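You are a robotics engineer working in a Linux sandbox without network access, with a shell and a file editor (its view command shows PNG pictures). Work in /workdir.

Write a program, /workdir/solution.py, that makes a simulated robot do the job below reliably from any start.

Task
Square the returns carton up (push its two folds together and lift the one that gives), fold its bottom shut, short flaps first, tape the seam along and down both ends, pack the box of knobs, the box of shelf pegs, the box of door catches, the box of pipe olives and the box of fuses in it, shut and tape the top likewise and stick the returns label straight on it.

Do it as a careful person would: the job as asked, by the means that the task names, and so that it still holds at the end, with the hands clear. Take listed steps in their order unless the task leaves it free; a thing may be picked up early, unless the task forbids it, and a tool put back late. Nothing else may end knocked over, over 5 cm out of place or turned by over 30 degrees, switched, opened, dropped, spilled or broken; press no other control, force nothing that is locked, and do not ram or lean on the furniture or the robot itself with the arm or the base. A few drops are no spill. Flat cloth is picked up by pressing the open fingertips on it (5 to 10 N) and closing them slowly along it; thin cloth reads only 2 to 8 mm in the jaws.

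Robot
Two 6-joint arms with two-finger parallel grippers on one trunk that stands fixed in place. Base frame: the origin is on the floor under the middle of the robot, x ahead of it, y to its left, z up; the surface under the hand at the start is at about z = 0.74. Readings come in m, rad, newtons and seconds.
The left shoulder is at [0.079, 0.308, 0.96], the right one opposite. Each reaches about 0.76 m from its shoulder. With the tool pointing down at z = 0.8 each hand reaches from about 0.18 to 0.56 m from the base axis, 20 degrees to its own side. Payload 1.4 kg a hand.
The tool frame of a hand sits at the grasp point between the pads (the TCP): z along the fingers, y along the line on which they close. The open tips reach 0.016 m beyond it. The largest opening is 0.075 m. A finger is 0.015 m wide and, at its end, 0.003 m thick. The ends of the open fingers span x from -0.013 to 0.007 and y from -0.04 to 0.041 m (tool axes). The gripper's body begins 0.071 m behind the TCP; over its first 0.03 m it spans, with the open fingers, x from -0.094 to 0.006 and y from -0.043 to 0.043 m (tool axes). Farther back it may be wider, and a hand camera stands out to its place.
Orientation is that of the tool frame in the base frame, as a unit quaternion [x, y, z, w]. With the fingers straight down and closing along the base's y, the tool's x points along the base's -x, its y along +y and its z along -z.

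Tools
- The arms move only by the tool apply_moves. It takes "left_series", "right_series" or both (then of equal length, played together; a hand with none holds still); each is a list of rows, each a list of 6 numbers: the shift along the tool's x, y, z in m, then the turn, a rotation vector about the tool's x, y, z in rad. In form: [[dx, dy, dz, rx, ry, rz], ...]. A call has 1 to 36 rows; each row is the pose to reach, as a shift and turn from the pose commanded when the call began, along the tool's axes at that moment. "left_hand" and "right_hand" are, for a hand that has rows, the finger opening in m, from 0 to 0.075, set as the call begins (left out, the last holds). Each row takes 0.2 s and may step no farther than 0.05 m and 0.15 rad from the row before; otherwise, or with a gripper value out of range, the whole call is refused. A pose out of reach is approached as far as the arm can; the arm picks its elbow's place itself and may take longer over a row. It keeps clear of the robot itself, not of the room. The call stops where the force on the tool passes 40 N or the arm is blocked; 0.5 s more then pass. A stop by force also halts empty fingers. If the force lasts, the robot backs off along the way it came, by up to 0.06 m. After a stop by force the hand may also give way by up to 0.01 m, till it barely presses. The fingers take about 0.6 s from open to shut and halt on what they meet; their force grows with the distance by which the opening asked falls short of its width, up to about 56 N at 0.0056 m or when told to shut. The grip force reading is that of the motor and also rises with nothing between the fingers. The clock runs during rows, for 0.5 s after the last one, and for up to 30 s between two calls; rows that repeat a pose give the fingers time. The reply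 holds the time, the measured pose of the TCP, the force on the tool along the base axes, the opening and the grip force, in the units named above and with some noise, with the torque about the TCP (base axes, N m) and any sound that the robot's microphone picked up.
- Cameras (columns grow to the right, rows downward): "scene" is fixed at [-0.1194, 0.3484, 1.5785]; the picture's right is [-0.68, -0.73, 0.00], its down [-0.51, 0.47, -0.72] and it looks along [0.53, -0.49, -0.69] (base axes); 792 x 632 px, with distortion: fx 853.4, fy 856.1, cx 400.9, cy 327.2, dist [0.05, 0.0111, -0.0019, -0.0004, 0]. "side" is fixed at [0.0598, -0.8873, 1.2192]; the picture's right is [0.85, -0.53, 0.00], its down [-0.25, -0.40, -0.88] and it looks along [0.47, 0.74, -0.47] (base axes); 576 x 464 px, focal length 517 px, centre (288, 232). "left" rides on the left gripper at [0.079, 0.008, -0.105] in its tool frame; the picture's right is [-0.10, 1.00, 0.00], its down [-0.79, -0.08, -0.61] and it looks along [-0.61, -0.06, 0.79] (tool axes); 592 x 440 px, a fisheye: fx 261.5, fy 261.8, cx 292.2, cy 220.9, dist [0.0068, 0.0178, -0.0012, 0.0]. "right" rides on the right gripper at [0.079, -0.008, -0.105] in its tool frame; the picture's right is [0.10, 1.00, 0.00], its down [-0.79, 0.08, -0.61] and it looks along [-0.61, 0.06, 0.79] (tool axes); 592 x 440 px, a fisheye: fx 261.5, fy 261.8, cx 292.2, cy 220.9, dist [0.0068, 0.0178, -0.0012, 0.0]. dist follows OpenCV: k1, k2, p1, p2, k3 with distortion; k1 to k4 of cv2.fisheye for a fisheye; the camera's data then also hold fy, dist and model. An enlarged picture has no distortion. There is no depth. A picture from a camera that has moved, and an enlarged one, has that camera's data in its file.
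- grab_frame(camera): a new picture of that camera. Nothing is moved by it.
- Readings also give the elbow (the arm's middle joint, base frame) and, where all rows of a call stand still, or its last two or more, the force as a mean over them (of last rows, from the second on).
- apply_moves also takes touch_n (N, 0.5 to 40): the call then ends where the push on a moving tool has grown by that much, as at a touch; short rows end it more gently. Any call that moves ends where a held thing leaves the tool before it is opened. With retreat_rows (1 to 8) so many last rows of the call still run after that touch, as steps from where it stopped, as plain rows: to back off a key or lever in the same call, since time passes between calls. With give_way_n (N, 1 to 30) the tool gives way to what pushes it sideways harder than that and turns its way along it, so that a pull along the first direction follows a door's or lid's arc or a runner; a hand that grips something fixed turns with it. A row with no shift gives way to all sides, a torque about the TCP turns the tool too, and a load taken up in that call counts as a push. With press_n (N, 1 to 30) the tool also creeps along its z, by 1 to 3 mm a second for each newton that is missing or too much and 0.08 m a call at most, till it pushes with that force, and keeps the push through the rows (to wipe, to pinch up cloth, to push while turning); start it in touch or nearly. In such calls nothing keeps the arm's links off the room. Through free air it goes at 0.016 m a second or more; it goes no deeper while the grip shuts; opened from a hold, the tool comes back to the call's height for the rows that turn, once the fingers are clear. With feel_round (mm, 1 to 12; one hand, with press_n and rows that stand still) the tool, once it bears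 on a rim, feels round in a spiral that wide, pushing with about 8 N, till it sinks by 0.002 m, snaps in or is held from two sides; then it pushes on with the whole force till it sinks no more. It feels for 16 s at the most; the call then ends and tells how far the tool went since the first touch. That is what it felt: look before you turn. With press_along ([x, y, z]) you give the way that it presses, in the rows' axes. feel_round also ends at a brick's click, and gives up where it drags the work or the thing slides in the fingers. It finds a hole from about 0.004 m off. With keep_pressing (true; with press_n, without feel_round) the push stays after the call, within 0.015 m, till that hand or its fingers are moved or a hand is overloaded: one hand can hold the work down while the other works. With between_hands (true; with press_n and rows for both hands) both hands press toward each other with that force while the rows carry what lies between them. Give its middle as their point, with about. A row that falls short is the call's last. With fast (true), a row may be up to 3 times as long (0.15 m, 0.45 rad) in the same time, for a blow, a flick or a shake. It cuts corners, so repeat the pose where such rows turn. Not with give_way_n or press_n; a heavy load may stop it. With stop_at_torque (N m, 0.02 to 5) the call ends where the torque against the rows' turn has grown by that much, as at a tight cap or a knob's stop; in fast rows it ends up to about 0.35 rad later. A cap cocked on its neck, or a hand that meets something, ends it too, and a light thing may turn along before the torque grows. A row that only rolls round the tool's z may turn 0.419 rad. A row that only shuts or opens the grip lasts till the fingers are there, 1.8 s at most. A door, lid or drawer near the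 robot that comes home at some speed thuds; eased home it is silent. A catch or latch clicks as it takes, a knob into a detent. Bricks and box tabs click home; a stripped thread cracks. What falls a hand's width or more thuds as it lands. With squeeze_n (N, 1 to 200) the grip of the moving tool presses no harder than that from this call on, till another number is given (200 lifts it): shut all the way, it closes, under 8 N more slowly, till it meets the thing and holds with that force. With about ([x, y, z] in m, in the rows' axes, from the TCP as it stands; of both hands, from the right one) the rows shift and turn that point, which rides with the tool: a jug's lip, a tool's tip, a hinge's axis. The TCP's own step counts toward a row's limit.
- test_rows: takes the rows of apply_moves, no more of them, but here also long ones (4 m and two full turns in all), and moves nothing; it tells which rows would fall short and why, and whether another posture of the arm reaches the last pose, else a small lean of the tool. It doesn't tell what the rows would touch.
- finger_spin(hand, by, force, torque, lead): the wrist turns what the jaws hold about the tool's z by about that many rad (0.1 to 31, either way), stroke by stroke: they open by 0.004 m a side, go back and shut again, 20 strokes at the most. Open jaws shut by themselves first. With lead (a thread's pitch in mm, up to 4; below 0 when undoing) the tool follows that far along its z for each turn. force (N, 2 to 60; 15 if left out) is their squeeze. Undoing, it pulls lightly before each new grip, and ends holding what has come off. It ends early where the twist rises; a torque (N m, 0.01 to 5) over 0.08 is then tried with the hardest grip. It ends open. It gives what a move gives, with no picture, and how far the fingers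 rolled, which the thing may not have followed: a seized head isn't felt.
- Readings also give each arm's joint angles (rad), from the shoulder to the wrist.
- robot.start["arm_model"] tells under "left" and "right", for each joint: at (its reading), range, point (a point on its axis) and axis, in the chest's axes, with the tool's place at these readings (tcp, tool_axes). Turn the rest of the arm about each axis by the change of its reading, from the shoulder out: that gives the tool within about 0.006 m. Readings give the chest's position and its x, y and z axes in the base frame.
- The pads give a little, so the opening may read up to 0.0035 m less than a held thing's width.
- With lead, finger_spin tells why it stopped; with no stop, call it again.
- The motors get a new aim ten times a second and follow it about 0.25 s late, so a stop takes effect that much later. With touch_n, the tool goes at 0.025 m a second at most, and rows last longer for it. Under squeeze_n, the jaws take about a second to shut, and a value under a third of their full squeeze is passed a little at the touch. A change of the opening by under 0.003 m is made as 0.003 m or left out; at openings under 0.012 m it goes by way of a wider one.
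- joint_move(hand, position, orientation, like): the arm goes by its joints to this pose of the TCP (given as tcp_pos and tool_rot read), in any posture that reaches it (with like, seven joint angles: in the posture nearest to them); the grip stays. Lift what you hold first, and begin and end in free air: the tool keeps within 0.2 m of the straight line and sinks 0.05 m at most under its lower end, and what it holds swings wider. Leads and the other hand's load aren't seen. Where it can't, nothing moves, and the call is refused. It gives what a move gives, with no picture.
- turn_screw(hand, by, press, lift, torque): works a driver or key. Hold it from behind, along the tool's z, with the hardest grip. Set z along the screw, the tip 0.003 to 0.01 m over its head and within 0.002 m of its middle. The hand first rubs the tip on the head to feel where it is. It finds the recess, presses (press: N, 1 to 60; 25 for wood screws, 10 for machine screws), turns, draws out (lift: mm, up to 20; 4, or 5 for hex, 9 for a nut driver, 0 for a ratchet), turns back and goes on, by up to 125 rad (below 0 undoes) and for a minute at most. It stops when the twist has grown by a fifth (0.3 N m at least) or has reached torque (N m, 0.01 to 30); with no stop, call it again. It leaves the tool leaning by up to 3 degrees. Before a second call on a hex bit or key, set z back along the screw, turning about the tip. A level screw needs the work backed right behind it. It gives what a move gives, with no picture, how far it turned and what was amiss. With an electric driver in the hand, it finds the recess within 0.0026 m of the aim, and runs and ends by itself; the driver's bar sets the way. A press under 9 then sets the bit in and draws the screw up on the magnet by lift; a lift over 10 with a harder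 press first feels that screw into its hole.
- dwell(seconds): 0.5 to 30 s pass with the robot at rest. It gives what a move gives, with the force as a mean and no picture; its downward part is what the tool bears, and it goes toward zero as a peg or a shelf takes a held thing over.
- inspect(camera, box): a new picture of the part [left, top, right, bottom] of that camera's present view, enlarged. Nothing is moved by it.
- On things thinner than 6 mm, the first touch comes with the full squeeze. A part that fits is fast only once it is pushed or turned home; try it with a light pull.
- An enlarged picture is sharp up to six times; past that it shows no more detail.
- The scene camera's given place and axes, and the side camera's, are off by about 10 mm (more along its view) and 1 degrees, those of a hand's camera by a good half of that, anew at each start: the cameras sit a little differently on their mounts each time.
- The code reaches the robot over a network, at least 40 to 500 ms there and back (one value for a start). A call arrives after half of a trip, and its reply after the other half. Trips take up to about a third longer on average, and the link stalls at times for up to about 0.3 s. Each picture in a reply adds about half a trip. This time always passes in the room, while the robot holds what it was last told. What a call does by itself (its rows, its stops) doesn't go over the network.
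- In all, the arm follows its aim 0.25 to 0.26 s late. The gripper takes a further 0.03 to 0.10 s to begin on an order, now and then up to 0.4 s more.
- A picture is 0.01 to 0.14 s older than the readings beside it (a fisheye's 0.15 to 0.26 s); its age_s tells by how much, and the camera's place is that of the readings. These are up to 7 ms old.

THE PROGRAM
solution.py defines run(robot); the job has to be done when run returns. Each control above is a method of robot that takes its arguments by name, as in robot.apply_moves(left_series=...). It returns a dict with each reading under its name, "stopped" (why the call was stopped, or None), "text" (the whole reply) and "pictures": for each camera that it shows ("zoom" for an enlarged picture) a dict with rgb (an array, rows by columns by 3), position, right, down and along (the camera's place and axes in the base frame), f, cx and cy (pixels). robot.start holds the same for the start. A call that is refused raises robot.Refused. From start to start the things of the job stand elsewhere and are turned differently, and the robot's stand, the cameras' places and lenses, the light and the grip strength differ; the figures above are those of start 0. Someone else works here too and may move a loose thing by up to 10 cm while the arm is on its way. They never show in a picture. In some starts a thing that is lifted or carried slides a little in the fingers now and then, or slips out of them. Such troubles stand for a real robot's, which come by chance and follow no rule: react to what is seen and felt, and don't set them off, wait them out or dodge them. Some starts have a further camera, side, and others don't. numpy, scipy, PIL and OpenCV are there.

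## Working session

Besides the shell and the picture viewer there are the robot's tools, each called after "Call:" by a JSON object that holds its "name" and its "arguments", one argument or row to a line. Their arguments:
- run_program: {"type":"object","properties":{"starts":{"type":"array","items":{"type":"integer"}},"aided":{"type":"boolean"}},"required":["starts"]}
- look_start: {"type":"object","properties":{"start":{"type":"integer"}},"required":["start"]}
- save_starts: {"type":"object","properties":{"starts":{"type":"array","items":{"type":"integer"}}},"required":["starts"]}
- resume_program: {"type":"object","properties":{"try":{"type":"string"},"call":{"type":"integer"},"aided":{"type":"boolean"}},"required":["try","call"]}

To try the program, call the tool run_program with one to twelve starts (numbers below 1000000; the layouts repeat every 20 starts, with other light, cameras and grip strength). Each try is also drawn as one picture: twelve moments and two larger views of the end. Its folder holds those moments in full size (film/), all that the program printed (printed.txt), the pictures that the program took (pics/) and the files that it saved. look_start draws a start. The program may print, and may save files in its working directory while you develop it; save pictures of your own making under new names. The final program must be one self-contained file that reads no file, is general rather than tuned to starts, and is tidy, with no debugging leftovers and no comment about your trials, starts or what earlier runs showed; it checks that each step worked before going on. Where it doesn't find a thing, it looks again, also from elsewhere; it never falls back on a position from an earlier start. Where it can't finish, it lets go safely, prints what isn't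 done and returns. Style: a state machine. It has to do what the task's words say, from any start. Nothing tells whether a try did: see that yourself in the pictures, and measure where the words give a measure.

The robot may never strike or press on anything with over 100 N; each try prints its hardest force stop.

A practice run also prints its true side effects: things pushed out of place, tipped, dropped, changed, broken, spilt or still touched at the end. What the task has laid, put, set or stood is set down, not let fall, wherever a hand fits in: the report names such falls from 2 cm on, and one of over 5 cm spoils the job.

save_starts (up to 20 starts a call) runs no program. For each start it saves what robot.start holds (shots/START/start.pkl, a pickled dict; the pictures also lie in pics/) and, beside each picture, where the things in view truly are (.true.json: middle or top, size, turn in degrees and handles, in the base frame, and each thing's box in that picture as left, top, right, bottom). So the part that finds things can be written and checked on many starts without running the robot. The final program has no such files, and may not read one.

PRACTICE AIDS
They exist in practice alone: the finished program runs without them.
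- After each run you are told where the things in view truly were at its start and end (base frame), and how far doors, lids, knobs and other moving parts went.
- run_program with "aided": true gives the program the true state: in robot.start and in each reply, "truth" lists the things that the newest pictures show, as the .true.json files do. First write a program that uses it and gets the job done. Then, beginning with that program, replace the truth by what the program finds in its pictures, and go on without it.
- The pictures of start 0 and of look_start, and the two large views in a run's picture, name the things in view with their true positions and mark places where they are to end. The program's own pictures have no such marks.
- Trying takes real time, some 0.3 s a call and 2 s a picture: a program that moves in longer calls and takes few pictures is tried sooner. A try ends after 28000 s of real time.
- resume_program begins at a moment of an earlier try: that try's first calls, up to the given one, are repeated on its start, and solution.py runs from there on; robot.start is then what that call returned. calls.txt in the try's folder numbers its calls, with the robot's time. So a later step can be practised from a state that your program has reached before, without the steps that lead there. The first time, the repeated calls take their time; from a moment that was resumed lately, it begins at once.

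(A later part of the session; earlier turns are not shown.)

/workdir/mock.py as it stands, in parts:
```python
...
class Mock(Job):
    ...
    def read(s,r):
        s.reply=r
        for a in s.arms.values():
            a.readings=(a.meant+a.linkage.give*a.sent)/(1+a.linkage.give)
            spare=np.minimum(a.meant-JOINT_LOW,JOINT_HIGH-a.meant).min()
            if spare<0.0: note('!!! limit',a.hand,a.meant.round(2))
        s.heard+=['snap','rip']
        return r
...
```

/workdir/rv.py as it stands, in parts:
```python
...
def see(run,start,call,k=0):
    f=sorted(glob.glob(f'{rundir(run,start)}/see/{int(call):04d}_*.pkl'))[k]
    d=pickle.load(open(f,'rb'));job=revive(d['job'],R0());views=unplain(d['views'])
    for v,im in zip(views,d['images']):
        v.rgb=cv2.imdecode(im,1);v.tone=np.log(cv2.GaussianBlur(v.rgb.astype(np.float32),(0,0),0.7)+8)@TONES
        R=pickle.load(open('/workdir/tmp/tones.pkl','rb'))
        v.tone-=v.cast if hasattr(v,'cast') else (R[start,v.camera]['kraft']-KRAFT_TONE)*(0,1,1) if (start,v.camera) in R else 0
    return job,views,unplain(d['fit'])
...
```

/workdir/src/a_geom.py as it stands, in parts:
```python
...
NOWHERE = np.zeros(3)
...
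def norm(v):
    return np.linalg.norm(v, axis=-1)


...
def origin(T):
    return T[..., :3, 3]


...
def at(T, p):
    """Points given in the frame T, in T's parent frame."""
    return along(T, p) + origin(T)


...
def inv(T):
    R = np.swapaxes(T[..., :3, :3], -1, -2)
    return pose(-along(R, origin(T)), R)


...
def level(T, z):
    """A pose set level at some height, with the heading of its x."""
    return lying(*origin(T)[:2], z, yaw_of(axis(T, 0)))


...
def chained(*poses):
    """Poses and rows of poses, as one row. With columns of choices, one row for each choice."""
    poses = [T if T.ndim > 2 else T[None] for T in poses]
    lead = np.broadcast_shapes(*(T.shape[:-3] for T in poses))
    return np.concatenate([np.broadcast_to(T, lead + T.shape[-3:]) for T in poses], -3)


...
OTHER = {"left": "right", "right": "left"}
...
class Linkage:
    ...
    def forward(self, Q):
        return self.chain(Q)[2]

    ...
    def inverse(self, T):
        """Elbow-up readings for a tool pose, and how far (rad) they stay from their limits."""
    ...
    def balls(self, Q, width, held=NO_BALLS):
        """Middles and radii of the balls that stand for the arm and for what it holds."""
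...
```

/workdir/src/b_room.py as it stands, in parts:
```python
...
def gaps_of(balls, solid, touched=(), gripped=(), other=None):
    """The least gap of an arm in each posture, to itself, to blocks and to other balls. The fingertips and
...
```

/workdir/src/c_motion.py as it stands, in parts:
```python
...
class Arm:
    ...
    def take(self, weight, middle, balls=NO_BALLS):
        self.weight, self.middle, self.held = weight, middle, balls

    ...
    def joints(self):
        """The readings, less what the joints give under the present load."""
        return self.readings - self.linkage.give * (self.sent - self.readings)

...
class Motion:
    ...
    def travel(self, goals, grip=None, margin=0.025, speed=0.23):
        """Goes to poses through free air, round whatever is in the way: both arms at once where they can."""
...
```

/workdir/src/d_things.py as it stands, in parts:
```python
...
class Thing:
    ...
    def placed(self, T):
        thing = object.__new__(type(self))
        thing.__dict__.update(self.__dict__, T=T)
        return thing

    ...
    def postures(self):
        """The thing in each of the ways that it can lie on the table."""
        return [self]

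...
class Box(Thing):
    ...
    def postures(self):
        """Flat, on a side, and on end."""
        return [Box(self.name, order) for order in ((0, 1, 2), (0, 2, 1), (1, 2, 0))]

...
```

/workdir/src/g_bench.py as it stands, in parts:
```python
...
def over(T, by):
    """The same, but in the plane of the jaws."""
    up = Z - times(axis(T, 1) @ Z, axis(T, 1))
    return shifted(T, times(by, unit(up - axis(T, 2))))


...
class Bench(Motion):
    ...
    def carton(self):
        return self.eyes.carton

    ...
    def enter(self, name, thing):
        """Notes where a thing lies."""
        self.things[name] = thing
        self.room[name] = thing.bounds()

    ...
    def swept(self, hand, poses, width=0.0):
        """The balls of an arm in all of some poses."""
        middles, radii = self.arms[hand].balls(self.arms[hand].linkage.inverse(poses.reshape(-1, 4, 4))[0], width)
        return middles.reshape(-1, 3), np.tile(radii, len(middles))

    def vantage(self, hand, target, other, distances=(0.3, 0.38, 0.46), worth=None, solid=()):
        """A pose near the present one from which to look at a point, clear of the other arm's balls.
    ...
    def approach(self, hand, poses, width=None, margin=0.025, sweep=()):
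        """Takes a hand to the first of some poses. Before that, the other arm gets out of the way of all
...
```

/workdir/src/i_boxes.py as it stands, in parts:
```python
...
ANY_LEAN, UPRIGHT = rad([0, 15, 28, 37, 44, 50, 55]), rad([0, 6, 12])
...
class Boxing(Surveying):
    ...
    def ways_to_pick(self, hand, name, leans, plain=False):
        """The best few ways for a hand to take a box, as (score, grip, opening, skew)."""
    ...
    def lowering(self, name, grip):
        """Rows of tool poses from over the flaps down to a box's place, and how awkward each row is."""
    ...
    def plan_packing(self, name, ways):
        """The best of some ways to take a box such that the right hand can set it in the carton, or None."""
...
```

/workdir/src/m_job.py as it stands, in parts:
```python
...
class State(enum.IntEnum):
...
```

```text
truly, at the start (base frame, m): returns carton middle [0.409, -0.207, 0.742], turned -64.0 degrees; box of knobs middle [0.349, 0.018, 0.758], turned 63.0 degrees; returns carton inside top [0.369, -0.227, 0.828], turned -64.0 degrees; box of shelf pegs middle [0.474, 0.02, 0.755], turned -82.0 degrees; box of door catches middle [0.501, 0.134, 0.757], turned 139.0 degrees; box of pipe olives middle [0.366, 0.197, 0.756], turned -174.0 degrees; box of fuses middle [0.621, -0.036, 0.754], turned -92.0 degrees; returns label middle [0.636, 0.101, 0.815], turned -70.0 degrees; returns carton left bottom flap middle [0.313, -0.215, 0.749], turned to 0.0 degrees (shut 90.0, open 0.0); returns carton left wall middle [0.394, -0.176, 0.749], turned to 2.0 degrees (shut 90.0, open 0.0); returns carton front bottom flap middle [0.325, -0.248, 0.742], turned to 0.0 degrees (shut 90.0, open 0.0); returns carton left top flap middle [0.475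, -0.137, 0.749], turned to 0.0 degrees (shut 90.0, open 0.0); returns carton front top flap middle [0.494, -0.167, 0.742], turned to 0.0 degrees (shut 90.0, open 0.0); returns carton back bottom flap middle [0.398, -0.401, 0.752], turned to 0.0 degrees (shut 90.0, open 0.0); returns carton back wall middle [0.482, -0.361, 0.752], turned to 178.0 degrees (shut 90.0, open 0.0); returns carton right bottom flap middle [0.416, -0.431, 0.745], turned to -0.0 degrees (shut 90.0, open 0.0)
truly, at the end (base frame, m): returns carton middle [0.518, -0.084, 0.792], turned -50.0 degrees; box of knobs middle [0.494, -0.108, 0.765], turned -48.0 degrees; returns carton inside top [0.452, -0.14, 0.748], turned -50.0 degrees; box of shelf pegs middle [0.453, -0.139, 0.758], turned 128.0 degrees; box of door catches middle [0.414, -0.178, 0.764], turned 131.0 degrees; box of pipe olives middle [0.491, -0.116, 0.799], turned 132.0 degrees; box of fuses middle [0.416, -0.17, 0.795], turned -49.0 degrees; returns label middle [0.636, 0.101, 0.815], turned -70.0 degrees; red tape gun middle [0.501, -0.646, 0.769], turned 28.0 degrees; returns carton left top flap middle [0.402, -0.08, 0.839], turned to 90.0 degrees (shut 90.0, open 0.0); returns carton left wall middle [0.374, -0.047, 0.792], turned to 89.4 degrees (shut 90.0, open 0.0); returns carton front top flap middle [0.485, -0.112, 0.843], turned to 90.3 degrees (shut 90.0, open 0.0); label feeder middle [0.66, 0.11, 0.777], turned -70.0 degrees; returns carton left bottom flap middle [0.402, -0.08, 0.745], turned to 89.7 degrees (shut 90.0, open 0.0); returns carton back top flap middle [0.419, -0.169, 0.843], turned to 90.2 degrees (shut 90.0, open 0.0); returns carton front bottom flap middle [0.485, -0.112, 0.742], turned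 to 90.0 degrees (shut 90.0, open 0.0)
truly, parts that move: returns carton left bottom flap turns from 90 (shut) to 0 (open) degrees: 0 at the start, 0 to 149.5 on the way, 89.7 at the end; returns carton left wall turns from 90 (shut) to 0 (open) degrees: 2 at the start, 2 to 135 on the way, 89.4 at the end; returns carton front bottom flap turns from 90 (shut) to 0 (open) degrees: 0 at the start, -6.2 to 90.3 on the way, 90 at the end; returns carton left top flap turns from 90 (shut) to 0 (open) degrees: 0 at the start, 0 to 147 on the way, 90 at the end; returns carton front top flap turns from 90 (shut) to 0 (open) degrees: 0 at the start, -1 to 90.3 on the way, 90.3 at the end; returns carton back bottom flap turns from 90 (shut) to 0 (open) degrees: 0 at the start, -4.6 to 90.3 on the way, 90 at the end; returns carton back wall turns from 90 (shut) to 0 (open) degrees: 178 at the start, 45 to 178 on the way, 90.6 at the end; returns carton right bottom flap turns from 90 (shut) to 0 (open) degrees: -0 at the start, -0 to 150.6 on the way, 89.8 at the end
While trying to tape the top: right hand out of reach, approached as far as the arm can.
While trying to tape the top: right hand out of reach, approached as far as the arm can.
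While trying to tape the top: right hand out of reach, approached as far as the arm can.
While trying to tape the top: right hand out of reach, approached as far as the arm can.
Not done: tape the top; put the tape gun back; peel the label off; lay it on the carton; press it on.

start 200: the program ran to its end; ended at 1157 s after 822 calls; force stops 0; side effects: none; picture: runs/065_start200/film.png
truly, at the start (base frame, m): returns carton middle [0.429, -0.235, 0.742], turned -83.0 degrees; box of knobs middle [0.407, -0.046, 0.758], turned 76.0 degrees; returns carton inside top [0.385, -0.24, 0.828], turned -83.0 degrees; box of shelf pegs middle [0.35, 0.102, 0.755], turned 19.0 degrees; box of door catches middle [0.514, 0.089, 0.757], turned -113.0 degrees; box of pipe olives middle [0.516, -0.035, 0.756], turned -37.0 degrees; box of fuses middle [0.399, 0.252, 0.754], turned -30.0 degrees; returns label middle [0.654, 0.06, 0.815], turned -97.0 degrees; returns carton left bottom flap middle [0.335, -0.211, 0.749], turned to 0.0 degrees (shut 90.0, open 0.0); returns carton front bottom flap middle [0.336, -0.246, 0.742], turned to 0.0 degrees (shut 90.0, open 0.0); returns carton left wall middle [0.425, -0.2, 0.749], turned to 2.0 degrees (shut 90.0, open 0.0); returns carton left top flap middle [0.514, -0.189, 0.749], turned to 0.0 degrees (shut 90.0, open 0.0); returns carton back bottom flap middle [0.357, -0.415, 0.752], turned to 0.0 degrees (shut 90.0, open 0.0); returns carton front top flap middle [0.522, -0.223, 0.742], turned to 0.0 degrees (shut 90.0, open 0.0); returns carton back wall middle [0.45, -0.403, 0.752], turned to 178.0 degrees (shut 90.0, open 0.0); returns carton right bottom flap middle [0.365, -0.449,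 0.745], turned to -0.0 degrees (shut 90.0, open 0.0)
truly, at the end (base frame, m): returns carton middle [0.54, -0.097, 0.792], turned -49.0 degrees; box of knobs middle [0.512, -0.124, 0.765], turned -46.0 degrees; box of shelf pegs middle [0.476, -0.155, 0.758], turned -49.0 degrees; box of pipe olives middle [0.508, -0.132, 0.799], turned -44.0 degrees; box of fuses middle [0.438, -0.185, 0.795], turned -47.0 degrees; returns label middle [0.509, -0.125, 0.845], turned -139.0 degrees; returns carton back top flap middle [0.443, -0.184, 0.843], turned to 90.2 degrees (shut 90.0, open 0.0); returns carton left top flap middle [0.423, -0.095, 0.839], turned to 90.0 degrees (shut 90.0, open 0.0); returns carton front top flap middle [0.507, -0.125, 0.843], turned to 90.3 degrees (shut 90.0, open 0.0); returns carton right top flap middle [0.527, -0.214, 0.839], turned to 90.0 degrees (shut 90.0, open 0.0); returns carton back wall middle [0.41, -0.213, 0.792], turned to 90.6 degrees (shut 90.0, open 0.0); returns carton left wall middle [0.395, -0.063, 0.792], turned to 89.4 degrees (shut 90.0, open 0.0); returns carton back bottom flap middle [0.443, -0.184, 0.742], turned to 90.0 degrees (shut 90.0, open 0.0); returns carton left bottom flap middle [0.423, -0.095, 0.745], turned to 89.7 degrees (shut 90.0, open 0.0); returns carton right wall middle [0.556, -0.246, 0.792], turned to 89.4 degrees (shut 90.0, open 0.0); returns carton front bottom flap middle [0.507, -0.125, 0.742], turned to 90.0 degrees (shut 90.0, open 0.0)
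truly, parts that move: returns carton left bottom flap turns from 90 (shut) to 0 (open) degrees: 0 at the start, 0 to 153.8 on the way, 89.7 at the end; returns carton front bottom flap turns from 90 (shut) to 0 (open) degrees: 0 at the start, -5.3 to 90.3 on the way, 90 at the end; returns carton left wall turns from 90 (shut) to 0 (open) degrees: 2 at the start, 2 to 135 on the way, 89.4 at the end; returns carton left top flap turns from 90 (shut) to 0 (open) degrees: 0 at the start, 0 to 147.2 on the way, 90 at the end; returns carton back bottom flap turns from 90 (shut) to 0 (open) degrees: 0 at the start, -4.5 to 90.3 on the way, 90 at the end; returns carton front top flap turns from 90 (shut) to 0 (open) degrees: 0 at the start, -0.3 to 90.3 on the way, 90.3 at the end; returns carton back wall turns from 90 (shut) to 0 (open) degrees: 178 at the start, 45 to 178 on the way, 90.6 at the end; returns carton right bottom flap turns from 90 (shut) to 0 (open) degrees: -0 at the start, -0.6 to 146 on the way, 89.7 at the end
While trying to fold the bottom's long flaps: stopped in row 4 (left hand): the arm was blocked.
The carton is packed, taped and labelled.

start 193: the program ran to its end; ended at 795 s after 553 calls; force stops 0; side effects: rt pegs was dropped, not set down; box of shelf pegs was let fall 20 cm into its place; picture: runs/065_start193/film.png
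truly, at the start (base frame, m): returns carton middle [0.362, -0.171, 0.742], turned -79.0 degrees; box of knobs middle [0.525, 0.057, 0.758], turned -89.0 degrees; returns carton inside top [0.318, -0.18, 0.828], turned -79.0 degrees; box of shelf pegs middle [0.335, 0.051, 0.755], turned 55.0 degrees; box of door catches middle [0.417, 0.268, 0.757], turned 106.0 degrees; box of pipe olives middle [0.443, 0.054, 0.756], turned -95.0 degrees; box of fuses middle [0.616, 0.065, 0.754], turned -147.0 degrees; returns label middle [0.536, 0.209, 0.815], turned -112.0 degrees; returns carton left bottom flap middle [0.267, -0.154, 0.749], turned to 0.0 degrees (shut 90.0, open 0.0); returns carton front bottom flap middle [0.27, -0.189, 0.742], turned to 0.0 degrees (shut 90.0, open 0.0); returns carton left wall middle [0.355, -0.136, 0.749], turned to 2.0 degrees (shut 90.0, open 0.0); returns carton left top flap middle [0.443, -0.118, 0.749], turned to 0.0 degrees (shut 90.0, open 0.0); returns carton back bottom flap middle [0.304, -0.356, 0.752], turned to 0.0 degrees (shut 90.0, open 0.0); returns carton front top flap middle [0.454, -0.152, 0.742], turned to 0.0 degrees (shut 90.0, open 0.0); returns carton back wall middle [0.396, -0.337, 0.752], turned to 178.0 degrees (shut 90.0, open 0.0); returns carton right bottom flap middle [0.314, -0.389, 0.745], turned to -0.0 degrees (shut 90.0, open 0.0)
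truly, at the end (base frame, m): returns carton middle [0.528, -0.098, 0.792], turned -51.0 degrees; box of knobs middle [0.497, -0.129, 0.765], turned 130.0 degrees; returns carton inside top [0.461, -0.153, 0.748], turned -51.0 degrees; box of shelf pegs middle [0.451, -0.179, 0.761], turned -87.0 degrees; box of door catches middle [0.417, 0.268, 0.757], turned 106.0 degrees; box of pipe olives middle [0.417, 0.12, 0.756], turned -60.0 degrees; box of fuses middle [0.274, 0.122, 0.754], turned -92.0 degrees; returns label middle [0.536, 0.209, 0.815], turned -112.0 degrees; returns carton left top flap middle [0.384, -0.059, 0.882], turned to -0.1 degrees (shut 90.0, open 0.0); returns carton left wall middle [0.384, -0.059, 0.792], turned to 89.1 degrees (shut 90.0, open 0.0); returns carton front top flap middle [0.528, -0.098, 0.886], turned to -0.4 degrees (shut 90.0, open 0.0); returns carton back top flap middle [0.395, -0.209, 0.886], turned to 1.1 degrees (shut 90.0, open 0.0); red tape gun middle [0.525, -0.609, 0.769], turned 31.0 degrees; returns carton left bottom flap middle [0.412, -0.092, 0.746], turned to 89.9 degrees (shut 90.0, open 0.0); returns carton back wall middle [0.395, -0.21, 0.792], turned to 90.9 degrees (shut 90.0, open 0.0); returns carton front bottom flap middle [0.494, -0.125, 0.742], turned to 90.2 degrees (shut 90.0, open 0.0)
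truly, parts that move: returns carton left bottom flap turns from 90 (shut) to 0 (open) degrees: 0 at the start, -0.1 to 147.9 on the way, 89.9 at the end; returns carton front bottom flap turns from 90 (shut) to 0 (open) degrees: 0 at the start, -5.2 to 90.3 on the way, 90.2 at the end; returns carton left wall turns from 90 (shut) to 0 (open) degrees: 2 at the start, 2 to 135 on the way, 89.1 at the end; returns carton left top flap turns from 90 (shut) to 0 (open) degrees: 0 at the start, -0.1 to 0 on the way, -0.1 at the end; returns carton back bottom flap turns from 90 (shut) to 0 (open) degrees: 0 at the start, -8.3 to 90.4 on the way, 90 at the end; returns carton front top flap turns from 90 (shut) to 0 (open) degrees: 0 at the start, -0.8 to 1.2 on the way, -0.4 at the end; returns carton back wall turns from 90 (shut) to 0 (open) degrees: 178 at the start, 45 to 178 on the way, 90.9 at the end; returns carton right bottom flap turns from 90 (shut) to 0 (open) degrees: -0 at the start, -1.6 to 160.9 on the way, 89.9 at the end
While trying to fold the bottom's long flaps: stopped in row 4 (left hand): the arm was blocked (hand on something outside).
While trying to tape the bottom: stopped in row 9 (right hand): the held thing left the tool.
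While trying to pack the boxes: left hand out of reach, approached as far as the arm can.
While backing off: left hand out of reach, approached as far as the arm can.
While trying to pack the boxes: right hand out of reach, approached as far as the arm can.
While backing off: left hand out of reach, approached as far as the arm can.
While trying to pack the boxes: left hand out of reach, approached as far as the arm can.
While backing off: left hand out of reach, approached as far as the arm can.
While trying to pack the boxes: the shelf pegs isn't where it was thought to be.
While backing off: the shelf pegs can't be found.
Not done: pack the boxes; fold the top's short flaps; fold the top's long flaps; tape the top; put the tape gun back; peel the label off; lay it on the carton; press it on.

start 202: the program ran to its end; ended at 1309 s after 916 calls; force stops 1, the hardest at 40 N; side effects: none; picture: runs/065_start202/film.png
truly, at the start (base frame, m): returns carton middle [0.492, -0.187, 0.742], turned -71.0 degrees; box of knobs middle [0.366, -0.014, 0.758], turned 0.0 degrees; returns carton inside top [0.45, -0.201, 0.828], turned -71.0 degrees; box of shelf pegs middle [0.457, 0.068, 0.755], turned -19.0 degrees; box of door catches middle [0.416, 0.155, 0.757], turned 171.0 degrees; box of pipe olives middle [0.362, 0.07, 0.756], turned -69.0 degrees; box of fuses middle [0.649, -0.008, 0.754], turned 135.0 degrees; returns label middle [0.606, 0.123, 0.815], turned -64.0 degrees; returns carton left bottom flap middle [0.396, -0.182, 0.749], turned to 0.0 degrees (shut 90.0, open 0.0); returns carton front bottom flap middle [0.403, -0.217, 0.742], turned to 0.0 degrees (shut 90.0, open 0.0); returns carton left wall middle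 [0.481, -0.153, 0.749], turned to 2.0 degrees (shut 90.0, open 0.0); returns carton back bottom flap middle [0.457, -0.378, 0.752], turned to 0.0 degrees (shut 90.0, open 0.0); returns carton left top flap middle [0.566, -0.125, 0.749], turned to 0.0 degrees (shut 90.0, open 0.0); returns carton front top flap middle [0.581, -0.157, 0.742], turned to 0.0 degrees (shut 90.0, open 0.0); returns carton back wall middle [0.546, -0.348, 0.752], turned to 178.0 degrees (shut 90.0, open 0.0); returns carton right bottom flap middle [0.472, -0.41, 0.745], turned to -0.0 degrees (shut 90.0, open 0.0)
truly, at the end (base frame, m): returns carton middle [0.535, -0.097, 0.792], turned -49.0 degrees; box of pipe olives middle [0.507, -0.129, 0.799], turned 130.0 degrees; box of fuses middle [0.435, -0.188, 0.801], turned -49.0 degrees; returns label middle [0.507, -0.125, 0.845], turned -140.0 degrees; returns carton back top flap middle [0.44, -0.187, 0.843], turned to 90.3 degrees (shut 90.0, open 0.0); returns carton front top flap middle [0.503, -0.126, 0.843], turned to 90.3 degrees (shut 90.0, open 0.0); returns carton left top flap middle [0.42, -0.096, 0.839], turned to 90.4 degrees (shut 90.0, open 0.0); returns carton right top flap middle [0.522, -0.216, 0.838], turned to 91.9 degrees (shut 90.0, open 0.0); returns carton back wall middle [0.407, -0.215, 0.792], turned to 91.6 degrees (shut 90.0, open 0.0); returns carton left wall middle [0.391, -0.064, 0.792], turned to 88.4 degrees (shut 90.0, open 0.0); returns carton right wall middle [0.551, -0.248, 0.792], turned to 88.4 degrees (shut 90.0, open 0.0); returns carton back bottom flap middle [0.44, -0.187, 0.742], turned to 90.0 degrees (shut 90.0, open 0.0); label feeder middle [0.63, 0.134, 0.777], turned -64.0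 degrees
truly, parts that move: returns carton left bottom flap turns from 90 (shut) to 0 (open) degrees: 0 at the start, -0.1 to 148 on the way, 89.7 at the end; returns carton front bottom flap turns from 90 (shut) to 0 (open) degrees: 0 at the start, -3.2 to 90.3 on the way, 90 at the end; returns carton left wall turns from 90 (shut) to 0 (open) degrees: 2 at the start, 2 to 135 on the way, 88.4 at the end; returns carton back bottom flap turns from 90 (shut) to 0 (open) degrees: 0 at the start, -2.1 to 90.3 on the way, 90 at the end; returns carton left top flap turns from 90 (shut) to 0 (open) degrees: 0 at the start, -1.5 to 150 on the way, 90.4 at the end; returns carton front top flap turns from 90 (shut) to 0 (open) degrees: 0 at the start, -0.2 to 90.3 on the way, 90.3 at the end; returns carton back wall turns from 90 (shut) to 0 (open) degrees: 178 at the start, 45 to 178 on the way, 91.6 at the end; returns carton right bottom flap turns from 90 (shut) to 0 (open) degrees: -0 at the start, -1.6 to 151.4 on the way, 89.7 at the end
While trying to square the carton up: stopped in row 4 (right hand): the force on the tool passed its limit at 40 N (the readings are from after the stop).
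While trying to tape the bottom: the tape gun isn't where it was thought to be.
While trying to pack the boxes: the door catches isn't where it was thought to be.
While trying to pack the boxes: the door catches isn't where it was thought to be.
While trying to pack the boxes: the pipe olives isn't where it was thought to be.
While trying to fold the top's short flaps: stopped in row 7 (left hand): the arm was blocked (hand on something outside).
The carton is packed, taped and labelled.
```

```bash
cd /workdir; cat tv.sh; S='s/share \([0-9.]*\).* p \[\(.*\)\] wall.*yaw \(.*\) up/\1 [\2] yaw \3/'; W=230 ./tv.sh 065 187 "TROUBLE" 10 12 1 | sed "$S"
```

```text
#!/bin/bash
# tv.sh RUN START PATTERN [before] [after] [nth] : trace lines round a pattern
f=$(ls -d /workdir/runs/${1}*_start$2)/trace.txt
n=$(grep -n -- "$3" $f | sed -n "${6:-1}p" | cut -d: -f1); sed -n "$((n-${4:-10}>0?n-${4:-10}:1)),$((n+${5:-5}))p" $f | grep -v "plan get" | sed 's/^ *//' | cut -c1-${W:-190}
roller [-136.    0.    1.] 2 False
roller [-136.    0.    1.] 0 False
[613] t=929.9 r p=[302,38,950] e=[0,1,-1] a=1 F=[-2,6,-5] w=22/58
roller [-135.    0.    1.] 0 False
[614] t=931.5 r p=[320,15,971] e=[-3,4,1] a=1 F=[-4,6,-4] w=22/57 | heard: snap
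roller [-138.    1.    2.] 0 True
[615] t=933.2 l p=[453,-60,856] e=[0,-3,5] a=2 F=[3,1,15] w=0 r p=[303,40,969] e=[1,4,1] a=1 F=[0,-2,-4] w=22/57
[616] t=935.3 l p=[451,-60,909] e=[-1,0,-2] a=0 F=[0,0,-2] w=0
[617] t=939.1 l p=[357,-68,1015] e=[-2,0,-4] a=1 F=[2,-4,2] w=0
[618] t=940.4 r p=[301,42,1021] e=[1,2,-39] a=1 F=[1,2,-4] w=22/57 | right hand out of reach, approached as far as the arm can: row 3 (row 3: the arm would meet the other arm; short by 0.016 m and 0.0 rad)
!!! TROUBLE TOP_TAPE right hand out of reach, approached as far as the arm can
[621] t=942.4 l p=[357,-68,1015] e=[0,0,0] a=0 F=[1,-3,2] w=0 r p=[298,39,1009] e=[0,0,-2] a=0 F=[0,0,-4] w=22/57
[622] t=943.6 l p=[357,-68,1015] e=[0,0,0] a=0 F=[0,-2,2] w=0
[623] t=945.5 r p=[298,39,1009] e=[0,0,-2] a=0 F=[0,0,-3] w=22/57
[624] t=949.4 l p=[430,126,991] e=[-2,2,4] a=0 F=[2,0,0] w=0
[625] t=955.9 r p=[600,-501,904] e=[0,0,0] a=0 F=[-4,1,-5] w=22/57
[626] t=958.4 r p=[451,-681,819] e=[-2,-3,1] a=1 q=0.75/0.71 F=[-1,2,-3] w=22/57
[627] t=959.6 r p=[460,-676,778] e=[-2,-1,1] a=1 q=0.80/0.78 F=[0,-1,-4] w=22/57
[628] t=960.9 r p=[462,-675,770] e=[0,-1,4] a=1 q=0.81/0.79 F=[0,-1,-3] w=22/58
[629] t=962.2 r p=[463,-674,769] e=[2,0,3] a=1 q=0.82/0.81 F=[0,-1,0] w=50
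[630] t=963.9 r p=[449,-678,836] e=[-1,2,-2] a=1 q=0.72/0.68 F=[0,0,-1] w=50
see confirm tape gun [632] sc+ri share 0.88 m 0.88 n 120 0.88 p [ 0.5   -0.645  0.769] yaw 27.9 TRUE [0.496, -0.64, 0.769] 27.0 0
=== TOP_TAPE call 632 t=963.9 real 2580
```

```bash
cd /workdir && S='s/share \([0-9.]*\).* p \[\(.*\)\] wall.*yaw \(.*\) up/\1 [\2] yaw \3/'; W=260 ./tv.sh 065 193 "TROUBLE PACK" 8 14 1 | sed "$S"
```

```text
[480] t=698.4 r p=[332,48,840] e=[-1,-2,2] a=0 F=[1,1,1] w=71
see confirm shelf pegs [482] sc+ri share 0.91 m 0.98 n 64 1.00/0.75 p [0.333 0.052 0.755] yaw 54.8 TRUE [0.335, 0.051, 0.755] 55.0 0
[483] t=699.8 r p=[333,52,810] e=[0,0,2] a=0 F=[1,0,0] w=71
[484] t=701.0 r p=[333,54,770] e=[0,2,2] a=0 F=[-1,-1,0] w=71
[485] t=702.0 r p=[333,52,766] e=[1,-1,-2] a=0 F=[1,1,1] w=71
[486] t=705.0 r p=[333,51,764] e=[0,-2,-4] a=0 F=[2,0,2] w=46/13
[487] t=706.2 r p=[333,50,811] e=[0,-2,-7] a=1 F=[0,0,-2] w=46/12
[488] t=711.0 l p=[374,174,1077] e=[-116,16,163] a=73 F=[-2,0,-1] w=71 | left hand out of reach, approached as far as the arm can: row 11 (row 11: the arm would meet the other arm; short by 0.025 m and 0.105 rad)
!!! TROUBLE PACK left hand out of reach, approached as far as the arm can
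[491] t=713.5 l p=[385,170,1068] e=[0,0,0] a=0 F=[-1,0,0] w=71 r p=[333,50,811] e=[0,0,0] a=0 F=[-1,-2,-1] w=46/12
[492] t=714.7 l p=[385,170,1068] e=[0,0,0] a=0 F=[0,1,0] w=71
[493] t=716.5 r p=[333,51,811] e=[0,0,0] a=0 F=[-2,-1,-1] w=46/12
[494] t=721.2 l p=[295,99,1120] e=[0,0,0] a=0 F=[0,0,2] w=71 | left hand out of reach, approached as far as the arm can: row 18 (row 18: the arm would meet the other arm; short by 0.004 m and 0.087 rad)
!!! in recovery set_down left hand out of reach, approached as far as the arm can
=== PACK call 496 t=722.9 real 1948
[497] t=724.0 l p=[268,87,1136] e=[66,108,164] a=65 F=[0,0,-1] w=71 r p=[319,62,799] e=[-117,245,-174] a=65 F=[-1,-2,-1] w=46/12 | right hand out of reach, approached as far as the arm can: row 1 (row 1: the arm would meet the other arm; short by 0.024 m and 0
!!! TROUBLE PACK right hand out of reach, approached as far as the arm can
[500] t=725.7 l p=[264,75,1123] e=[-2,0,2] a=1 F=[0,-1,0] w=71 r p=[334,53,812] e=[1,2,1] a=0 F=[2,1,-1] w=46/12
[501] t=726.9 l p=[263,75,1124] e=[-2,0,2] a=1 F=[0,0,0] w=71
[502] t=728.7 r p=[334,52,812] e=[1,1,0] a=0 F=[1,0,-1] w=46/12
[503] t=729.8 l p=[257,78,1148] e=[-11,2,198] a=122 F=[1,0,1] w=71 | left hand out of reach, approached as far as the arm can: row 1 (row 1: the arm would meet the other arm; short by 0.003 m and 0.052 rad)
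!!! in recovery set_down left hand out of reach, approached as far as the arm can
=== PACK call 505 t=731.4 real 1971
```

```bash
cd /workdir && ls runs/065_start193 | head -30; sed -n 486,490p runs/065_start193/calls.txt | cut -c1-200; cat src/b_room.py; sed -n '/def balls/,/^$/p' src/a_geom.py; grep -n "FINGERS\|^BODY\|^HAND_BALLS\|^ARM" src/a_geom.py | head
```

```text
calls.txt
cp_0000_SURVEY.pkl
cp_0038_CLEAR.pkl
cp_0073_SQUARE.pkl
cp_0093_STAND.pkl
cp_0109_BOTTOM_SHORT.pkl
cp_0172_BOTTOM_LONG.pkl
cp_0210_BOTTOM_LONG.pkl
cp_0214_BOTTOM_LONG.pkl
cp_0214_BOTTOM_TAPE.pkl
cp_0313_BOTTOM_TAPE.pkl
cp_0317_BOTTOM_TAPE.pkl
cp_0424_TURN.pkl
cp_0443_PACK.pkl
cp_0478_PACK.pkl
cp_0496_PACK.pkl
cp_0505_PACK.pkl
cp_0514_PACK.pkl
cp_0518_PACK.pkl
film
film.png
pics
printed.txt
see
solution.py
survey.pkl
trace.txt
486 705.0 s apply_moves
487 706.2 s apply_moves
488 711.0 s apply_moves
489 711.9 s joint_move
490 712.7 s joint_move


# ----------------------------------------------------------------------------
# Keeping clear. The arms are chains of balls, the things in the room are blocks.
# ----------------------------------------------------------------------------
TABLE = 0.74


def block(T, *size):
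    """A block round the origin of T."""
    return T, vec(*size) / 2


def corners(blocks):
    signs = np.hstack(choices(*[(-1, 1)] * 3))
    return np.concatenate([at(T, signs * half) for T, half in blocks])


def spread(blocks):
    """Twenty-five points across the middle of each block."""
    return np.concatenate([at(T, np.hstack(choices(*[np.linspace(-1, 1, 5)] * 2, [0])) * half) for T, half in blocks])


FIXTURES = {"robot": [block(pose((0.03, 0, 0.6)), 0.265, 0.92, 0.6), block(pose((-0.05, 0, 1.2)), 0.1, 0.1, 1)],
            "table": [block(pose((0.7, 0, TABLE - 0.1)), 1.2, 3, 0.2)]}


def off_blocks(P, blocks):
    """Distance from points to the nearest of some blocks, below zero inside."""
    flat = P.reshape(-1, 3).T
    least = np.full(flat.shape[1], 1.0)
    for T, half in blocks:
        d = np.abs(T[:3, :3].T @ (flat - T[:3, 3:])) - half[:, None]
        out = np.maximum(d, 0)
        least = np.minimum(least, np.sqrt((out * out).sum(0)) + np.minimum(d.max(0), 0))
    return least.reshape(P.shape[:-1])


def off_balls(P, radii, middles, sizes):
    """For each posture, the least gap between two sets of balls."""
    if P.ndim > middles.ndim == 2 and len(P) > 1 and P.size * len(sizes) > 6e6:
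        return np.concatenate([off_balls(half, radii, middles, sizes) for half in np.array_split(P, 2)])
    square = dot(P, P)[..., None] + dot(middles, middles)[..., None, :] - 2 * P @ np.swapaxes(middles, -1, -2)
    return (np.sqrt(np.maximum(square, 0)) - radii[:, None] - sizes).min((-1, -2))


def gaps_of(balls, solid, touched=(), gripped=(), other=None):
    """The least gap of an arm in each posture, to itself, to blocks and to other balls. The fingertips and
    what they hold may meet the blocks that are touched, the whole fingers those that are gripped."""
    P, radii = balls
    first = FORE.start - 3
    least = off_balls(P[..., BODY.start:, :], radii[BODY.start:], P[..., :4, :], radii[:4])
    for blocks, last in ((solid, None), (touched, TIPS.start), (gripped, FINGERS.start)):
        if len(blocks):
            least = np.minimum(least, (off_blocks(P[..., first:last, :], blocks) - radii[first:last]).min(-1))
    if len(radii) > FINGERS.stop:
        held, arm = slice(FINGERS.stop, None), slice(FORE.stop)
        least = np.minimum(least, off_balls(P[..., held, :], radii[held], P[..., arm, :], radii[arm]))
    if other is not None:
        least = np.minimum(least, off_balls(P, radii, *other))
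    return least


def joint_line(a, b, step=0.04):
    return np.linspace(a, b, 2 + int(np.abs(b - a).max() / step))


def joint_distance(a, b):
    return norm((a - b) * (1, 1, 0.8, 0.5, 0.4, 0.25))


def route(start, goal, gaps, margin):
    """Postures along a way through joint space that keeps the margin, but for near its two ends; or None."""
    ends = np.array([start, goal])
    at_ends = np.minimum(gaps(ends) - 0.002, margin)
    rng = np.random.default_rng(0)

    def free(a, b):
        Q = joint_line(a, b)
        need = np.minimum(margin, (at_ends + 0.06 * joint_distance(Q[:, None], ends)).min(1))
        return bool((gaps(Q) >= need).all())

    def branch(tree, i):
        return [] if i < 0 else branch(tree, tree[1][i]) + [tree[0][i]]

    def shortened(way):
        for _ in range(40):
            if len(way) < 3:
                break
            i, j = np.sort(rng.choice(len(way) - 1, 2, replace=False))
            a, b = (way[k] + (way[k + 1] - way[k]) * rng.choice([0, rng.random(), 1]) for k in (i, j))
            if free(a, b):
                way = way[:i + 1] + [a, b] + way[j + 1:]
                way = [q for k, q in enumerate(way) if k == 0 or joint_distance(q, way[k - 1]) > 1e-9]
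        return np.concatenate([[start]] + [joint_line(a, b)[1:] for a, b in zip(way, way[1:])])

    if free(start, goal):
        return joint_line(start, goal)
    trees = [([start], [-1]), ([goal], [-1])]
    for turn in range(900):
        grown, other = trees[turn % 2], trees[1 - turn % 2]
        wish = ends[rng.integers(2)] + rng.normal(size=6) * rng.choice([0.15, 0.4, 0.9])
        wish = np.clip(wish, JOINT_LOW + 0.08, JOINT_HIGH - 0.08)
        i = int(np.argmin(joint_distance(np.array(grown[0]), wish)))
        new = grown[0][i] + (wish - grown[0][i]) * min(1.0, 0.4 / joint_distance(wish, grown[0][i]))
        if not free(grown[0][i], new):
            continue
        grown[0].append(new)
        grown[1].append(i)
        j = int(np.argmin(joint_distance(np.array(other[0]), new)))
        if free(new, other[0][j]):
            way = branch(grown, len(grown[0]) - 1) + branch(other, j)[::-1]
            return shortened(way if turn % 2 == 0 else way[::-1])
    return None
    def balls(self, Q, width, held=NO_BALLS):
        """Middles and radii of the balls that stand for the arm and for what it holds."""
        points, turns, T = self.chain(Q)
        shoulder, elbow, wrist, centre = np.moveaxis(points[..., 1:5, :], -2, 0)
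        across, under = turns[..., 1, :], turns[..., 4, :]
        line = unit(wrist - elbow)
        forearm = pose(elbow, columns(line, across, np.cross(line, across)) @ rot(Y, FOREARM_BEND))
        fingers = FINGER_BALLS + (0, width / 2, 0, 0)
        fingers[1::2, 1] *= -1
        tool = np.vstack([HAND_BALLS, fingers, held])
        middles = [np.stack([shoulder + (elbow - shoulder) * s for s in np.linspace(0, 1, 6)], -2),
                   all_at(forearm, FOREARM_BALLS[:, :3]),
                   np.stack([centre - 0.062 * under, 0.35 * wrist + 0.65 * centre - 0.015 * under], -2), all_at(T, tool[:, :3])]
        return np.concatenate(middles, -2), np.concatenate([[0.042] * 5, [0.047], FOREARM_BALLS[:, 3], [0.038, 0.04], tool[:, 3]])

200:HAND_BALLS = np.array([(-0.044, 0, -0.166, 0.036), (-0.044, 0, -0.128, 0.034), (-0.044, 0, -0.092, 0.036),
208:FORE, BODY, CAMERA, FINGERS, TIPS = (slice(*s) for s in ((6, 13), (15, 25), (18, 21), (25, 37), (31, 37)))
```

```bash
cd /workdir && cat > tmp/r1.py <<'EOF'
from rv import *
job,views,fit=see('065',193,482)
job.state=State.PACK
name='shelf pegs'
job.enter(name,job.things[name].placed(level(fit.T,0.755)))
(_,grip,opening,skew),k=job.plan_packing(name,job.ways_to_pick('right',name,UPRIGHT,plain=True))
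r,l=job.arms['right'],job.arms['left']
T=over(job.things[name].T@grip,0.05)
r.readings=r.meant=r.sent=r.linkage.inverse(T)[0];r.width=0.046
print('right',origin(T),r.joints.round(2),'left',origin(l.now),l.joints.round(2))
class Done(Exception):pass
def send(postures,grip=None,**o):
    for h,Q in postures.items():
        a=job.arms[h];o=job.arms[OTHER[h]]
        P,rad_=a.balls(Q);M,s=o.balls()
        for i,q in enumerate(Q):
            d=norm(P[i][:,None]-M)-rad_[:,None]-s;j=np.unravel_index(d.argmin(),d.shape)
            print(h,i+1,(1000*origin(a.linkage.forward(q))).round(),round(d.min(),3),tuple(map(int,j)))
    raise Done
job.send=send
try: job.approach('right',job.lowering(name,grip)[0][k],margin=0.018)
except Done: pass
EOF
./py tmp/r1.py; sed -n 196,210p src/a_geom.py
```

```text
  packing shelf pegs 0.1096 (9, np.float64(0.0014143295875313489))
right [0.33295582 0.05229751 0.818     ] [ 0.96  0.94  1.08  1.    0.01 -0.03] left [ 0.20056562 -0.02177831  0.97221813] [-1.25 -0.35  2.48  0.16 -0.51 -1.56]
right 1 [344.  46. 848.] 0.054 (18, 36)
right 2 [355.  39. 874.] 0.049 (18, 36)
right 3 [364.  30. 900.] 0.05 (18, 36)
right 4 [372.  20. 925.] 0.053 (18, 28)
right 5 [378.   9. 951.] 0.06 (18, 28)
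right 6 [384.  -3. 977.] 0.069 (18, 26)
right 7 [397. -23. 979.] 0.08 (18, 26)
right 8 [407. -41. 979.] 0.091 (18, 26)
right 9 [417. -60. 979.] 0.103 (18, 26)
right 10 [426. -80. 979.] 0.116 (18, 26)
right 11 [ 435. -100.  980.] 0.131 (18, 26)
right 12 [ 442. -120.  980.] 0.147 (18, 26)
right 13 [ 449. -141.  980.] 0.163 (18, 26)
right 14 [ 454. -163.  980.] 0.181 (18, 26)
right 15 [ 454. -163.  980.] 0.181 (18, 26)
OPEN = 0.075
TIP = vec(0, 0, 0.016)
HAND_CAMERA = pose((0.079, 0, -0.105), axes(vec(-0.61, 0, 0.79), x=Y))

HAND_BALLS = np.array([(-0.044, 0, -0.166, 0.036), (-0.044, 0, -0.128, 0.034), (-0.044, 0, -0.092, 0.036),
                       (0.085, 0, -0.115, 0.022), (0.05, 0, -0.11, 0.011), (0.02, 0, -0.105, 0.011)]
                      + [(x, y, -0.083, 0.02) for x in (-0.076, -0.012) for y in (-0.026, 0.026)])
FINGER_BALLS = np.repeat([(-0.052, 0.01, -0.056, 0.018), (-0.032, 0.008, -0.036, 0.014), (-0.01, 0.01, -0.052, 0.016),
                          (-0.008, 0.007, -0.026, 0.012), (-0.006, 0.004, -0.006, 0.009), (-0.003, 0.002, 0.009, 0.007)],
                         2, axis=0)
FOREARM_BALLS = np.array([(0.027, y, 0.051, 0.05) for y in (-0.035, 0.035)]
                         + [(x, 0, 0.06, 0.036) for x in (0.086, 0.12, 0.155, 0.19)] + [(0.245, 0, 0.06, 0.048)])
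FORE, BODY, CAMERA, FINGERS, TIPS = (slice(*s) for s in ((6, 13), (15, 25), (18, 21), (25, 37), (31, 37)))
NO_BALLS = np.zeros((0, 4))
```

```bash
cd /workdir && python3 - <<'EOF'
s=open('tmp/r1.py').read()
s=s.replace("print('right',","b=job.things[name].balls();r.take(1.0,at(inv(grip),NOWHERE),np.column_stack([at(inv(grip),b[:,:3]),b[:,3]]));del job.room[name]\nprint('right',")
s=s.replace("round(d.min(),3),tuple(map(int,j)))","round(d.min(),3),tuple(map(int,j)),q.round(2))")
open('tmp/r1.py','w').write(s)
EOF
./py tmp/r1.py; grep -h "would meet" runs/06[2-5]*/trace.txt | sed 's/.*\(left\|right\) hand out of reach, approached as far as the arm can/\1/' | cut -c1-110 | sort | uniq -c | sort -rn | head -40
```

```text
  packing shelf pegs 0.1096 (9, np.float64(0.0014143295875313489))
right [0.33295582 0.05229751 0.818     ] [ 0.96  0.94  1.08  1.    0.01 -0.03] left [ 0.20056562 -0.02177831  0.97221813] [-1.25 -0.35  2.48  0.16 -0.51 -1.56]
right 1 [342.  52. 859.] 0.05 (18, 36) [ 0.92  0.86  1.05  1.05 -0.05  0.05]
right 2 [348.  49. 893.] 0.045 (18, 36) [ 0.87  0.79  1.04  1.08 -0.11  0.12]
right 3 [353.  44. 927.] 0.043 (18, 28) [ 0.83  0.72  1.03  1.12 -0.16  0.2 ]
right 4 [356.  36. 963.] 0.047 (18, 26) [ 0.79  0.65  1.02  1.15 -0.21  0.27]
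right 5 [365.  24. 983.] 0.056 (18, 26) [ 0.74  0.61  1.01  1.18 -0.23  0.35]
right 6 [380.   5. 989.] 0.068 (18, 26) [ 0.68  0.6   1.01  1.21 -0.21  0.43]
right 7 [393. -13. 995.] 0.081 (18, 26) [ 0.63  0.59  1.    1.23 -0.19  0.51]
right 8 [ 405.  -31. 1002.] 0.094 (18, 26) [ 0.57  0.57  1.    1.25 -0.18  0.59]
right 9 [ 416.  -49. 1008.] 0.109 (18, 26) [ 0.52  0.56  1.    1.27 -0.17  0.67]
right 10 [ 426.  -68. 1014.] 0.124 (18, 26) [ 0.47  0.54  0.99  1.3  -0.16  0.75]
right 11 [ 436.  -88. 1020.] 0.139 (18, 26) [ 0.41  0.53  0.99  1.32 -0.14  0.83]
right 12 [ 444. -108. 1026.] 0.156 (18, 26) [ 0.36  0.51  0.99  1.34 -0.13  0.9 ]
right 13 [ 448. -127. 1003.] 0.163 (18, 26) [ 0.33  0.55  1.02  1.36 -0.09  0.98]
right 14 [ 452. -146.  991.] 0.173 (18, 26) [ 0.29  0.57  1.03  1.38 -0.04  1.06]
right 15 [ 454. -162.  975.] 0.182 (18, 26) [0.27 0.59 1.05 1.4  0.02 1.13]
right 16 [ 454. -162.  975.] 0.182 (18, 26) [0.27 0.59 1.05 1.4  0.02 1.13]
      2 left: row 2 (row 2: the arm would meet the other arm; short by 0.012 m and 0.0 rad)
      1 right: row 3 (row 3: the arm would meet the other arm; short by 0.016 m and 0.0 rad)
      1 right: row 3 (row 3: the arm would meet the other arm; short by 0.014 m and 0.0 rad)
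      1 right: row 27 (row 27: the arm would meet the other arm; short by 0.009 m and 0.017 rad)
      1 right: row 2 (row 2: the arm would meet the other arm; short by 0.02 m and 0.0 rad)
      1 right: row 2 (row 2: the arm would meet the other arm; short by 0.017 m and 0.0 rad)
      1 right: row 2 (row 2: the arm would meet the other arm; short by 0.012 m and 0.017 rad)
      1 right: row 1 (row 1: the arm would meet the other arm; short by 0.024 m and 0.052 rad)
      1 right: row 1 (row 1: the arm would meet the other arm; short by 0.008 m and 0.035 rad)
      1 right: row 1 (row 1: the arm would meet the other arm; short by 0.005 m and 0.017 rad)
      1 left: row 2 (row 2: the arm would meet the other arm; short by 0.011 m and 0.07 rad)
      1 left: row 18 (row 18: the arm would meet the other arm; short by 0.004 m and 0.087 rad)
      1 left: row 11 (row 11: the arm would meet the other arm; short by 0.025 m and 0.105 rad)
      1 left: row 10 (row 10: the arm would meet the other arm; short by 0.006 m and 0.017 rad)
      1 left: row 1 (row 1: the arm would meet the other arm; short by 0.013 m and 0.035 rad)
      1 left: row 1 (row 1: the arm would meet the other arm; short by 0.013 m and 0.017 rad)
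      1 left: row 1 (row 1: the arm would meet the other arm; short by 0.012 m and 0.035 rad) | right hand out of reac
      1 left: row 1 (row 1: the arm would meet the other arm; short by 0.005 m and 0.087 rad)
      1 left: row 1 (row 1: the arm would meet the other arm; short by 0.003 m and 0.052 rad)
```

```bash
cd /workdir && python3 - <<'EOF'
s=open('tmp/r1.py').read()
s=s[:s.index("try: job.approach")]+'''
poses=job.lowering(name,grip)[0][k]
way=job.way('right',poses[0],0.046,None,0.009)
M,rr=job.swept('right',chained(r.linkage.forward(way[::-3]),poses),0.046)
print('idle gap',gaps_of(l.balls(),[],other=(M,rr+0.015)))
aside=job.vantage('left',origin(job.carton.T),(M,rr+0.02));print(origin(aside))
try: job.travel({'left':aside})
except Done: pass
'''
open('tmp/r1.py','w').write(s)
EOF
./py tmp/r1.py
```

```text
  packing shelf pegs 0.1096 (9, np.float64(0.0014143295875313489))
right [0.33295582 0.05229751 0.818     ] [ 0.96  0.94  1.08  1.    0.01 -0.03] left [ 0.20056562 -0.02177831  0.97221813] [-1.25 -0.35  2.48  0.16 -0.51 -1.56]
idle gap 0.010315657137149763
[0.44516563 0.15346515 0.92936643]
left 1 [227.  20. 964.] 0.039 (36, 18) [-1.16 -0.43  2.54  0.23 -0.56 -1.54]
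left 2 [246.  60. 958.] 0.044 (36, 18) [-1.08 -0.5   2.58  0.29 -0.62 -1.52]
left 3 [243.  61. 985.] 0.044 (28, 11) [-1.07 -0.59  2.56  0.34 -0.58 -1.56]
left 4 [ 227.   51. 1021.] 0.041 (36, 10) [-1.1  -0.68  2.52  0.38 -0.53 -1.59]
left 5 [ 210.   49. 1056.] 0.038 (36, 9) [-1.13 -0.78  2.49  0.42 -0.49 -1.63]
left 6 [ 192.   52. 1089.] 0.041 (36, 7) [-1.15 -0.88  2.45  0.46 -0.44 -1.67]
left 7 [ 218.   56. 1110.] 0.037 (36, 9) [-1.   -0.8   2.34  0.48 -0.34 -1.53]
left 8 [ 256.   67. 1131.] 0.032 (36, 9) [-0.83 -0.7   2.22  0.49 -0.23 -1.36]
left 9 [ 293.   83. 1150.] 0.027 (35, 11) [-0.66 -0.61  2.1   0.5  -0.13 -1.21]
left 10 [ 328.  105. 1166.] 0.032 (35, 12) [-0.51 -0.53  1.99  0.52 -0.04 -1.06]
left 11 [ 360.  131. 1181.] 0.058 (35, 12) [-0.37 -0.45  1.89  0.53  0.04 -0.93]
left 12 [ 386.  150. 1179.] 0.075 (35, 12) [-0.27 -0.36  1.8   0.56  0.13 -0.83]
left 13 [ 402.  151. 1151.] 0.064 (35, 12) [-0.22 -0.24  1.75  0.62  0.23 -0.77]
left 14 [ 417.  154. 1123.] 0.061 (35, 12) [-0.16 -0.12  1.68  0.69  0.34 -0.72]
left 15 [ 431.  161. 1095.] 0.055 (35, 13) [-0.11  0.01  1.62  0.76  0.45 -0.66]
left 16 [ 442.  169. 1068.] 0.044 (35, 13) [-0.05  0.14  1.56  0.83  0.56 -0.6 ]
left 17 [ 452.  180. 1043.] 0.042 (35, 13) [ 0.    0.28  1.49  0.9   0.67 -0.54]
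left 18 [ 461.  193. 1020.] 0.049 (35, 13) [ 0.06  0.41  1.43  0.97  0.78 -0.48]
left 19 [469. 207. 999.] 0.063 (35, 13) [ 0.11  0.54  1.36  1.04  0.89 -0.42]
left 20 [476. 223. 979.] 0.075 (36, 13) [ 0.17  0.67  1.3   1.11  1.   -0.36]
left 21 [483. 240. 960.] 0.092 (36, 13) [ 0.22  0.79  1.24  1.17  1.1  -0.31]
left 22 [481. 233. 946.] 0.089 (36, 13) [ 0.21  0.87  1.21  1.23  1.17 -0.27]
left 23 [462. 190. 934.] 0.055 (36, 13) [ 0.12  0.9   1.25  1.27  1.18 -0.27]
left 24 [442. 152. 926.] 0.034 (35, 21) [ 0.02  0.93  1.27  1.31  1.19 -0.27]
left 25 [442. 152. 926.] 0.034 (35, 21) [ 0.02  0.93  1.27  1.31  1.19 -0.27]
```

```bash
cd /workdir && grep -l test_rows exp/*.py tmp/*.py; grep -h -B3 -A10 "test_rows" $(grep -l test_rows exp/*.py | tail -1) | cut -c1-260 | head -40; grep -h -m3 -i "fall short\|falls short\|would" runs/05[0-3]*/printed.txt runs/05[0-3]*/trace.txt 2>/dev/null | cut -c1-400 | head -8
```

```text
tmp/x_probe.py
    [295] t=409.4 r p=[276,37,1114] e=[30,-74,72] a=26 F=[3,-26,-4] w=23/51 | right hand out of reach, approached as far as the arm can: row 8 (row 8: the arm would meet the other arm; short by 0.011 m and 0.0 rad)
    [300] t=415.6 r p=[256,128,1074] e=[0,0,0] a=0 F=[-5,-1,-8] w=22/52 | right hand out of reach, approached as far as the arm can: row 3 (row 3: the arm would meet the other arm; short by 0.018 m and 0.07 rad)
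    [341] t=473.2 r p=[285,21,1107] e=[25,-35,16] a=10 F=[1,-3,2] w=22/52 | right hand out of reach, approached as far as the arm can: row 30 (row 30: the arm would meet the other arm; short by 0.005 m and 0.0 rad) | heard: rip, rip
    [53] t=82.0 r p=[640,-39,840] e=[-4,-27,6] a=2 F=[-5,-3,1] w=75 | right hand out of reach, approached as far as the arm can: row 11 (row 11: the arm would meet the other arm; short by 0.027 m and 0.052 rad)
{'stopped': None, 'text': 'right hand would fall short: row 18, 19, 20, 21, 22 (row 18: the arm would meet the other arm; short by 0.009 m and 0.0 rad; another posture of the arm reaches the last pose)', 'right hand would fall short': 'row 18, 19, 20, 21, 22 (row 18: the arm would meet the other arm; short by 0.009 m and 0.0 rad; another posture of the arm reaches the last pose)'}
{'stopped': None, 'text': 'right hand would fall short: row 16, 17, 18, 19, 20, 21, 22 (row 16: the arm would meet the other arm; short by 0.011 m and 0.0 rad; no clear posture reaches the last pose from here)', 'right hand would fall short': 'row 16, 17, 18, 19, 20, 21, 22 (row 16: the arm would meet the other arm; short by 0.011 m and 0.0 rad; no clear posture reaches the last pose from here)'}
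{'stopped': None, 'text': 'right hand would fall short: row 20, 21, 22 (row 20: the arm would meet the other arm; short by 0.01 m and 0.0 rad; another posture of the arm reaches the last pose)', 'right hand would fall short': 'row 20, 21, 22 (row 20: the arm would meet the other arm; short by 0.01 m and 0.0 rad; another posture of the arm reaches the last pose)'}
{'stopped': None, 'text': 'right hand would fall short: row 18, 19, 20, 21, 22 (row 18: the arm would meet the other arm; short by 0.011 m and 0.0 rad; another posture of the arm reaches the last pose)', 'right hand would fall short': 'row 18, 19, 20, 21, 22 (row 18: the arm would meet the other arm; short by 0.011 m and 0.0 rad; another posture of the arm reaches the last pose)'}grep: exp/*.py: No such file or directory
grep: exp/*.py: No such file or directory
```

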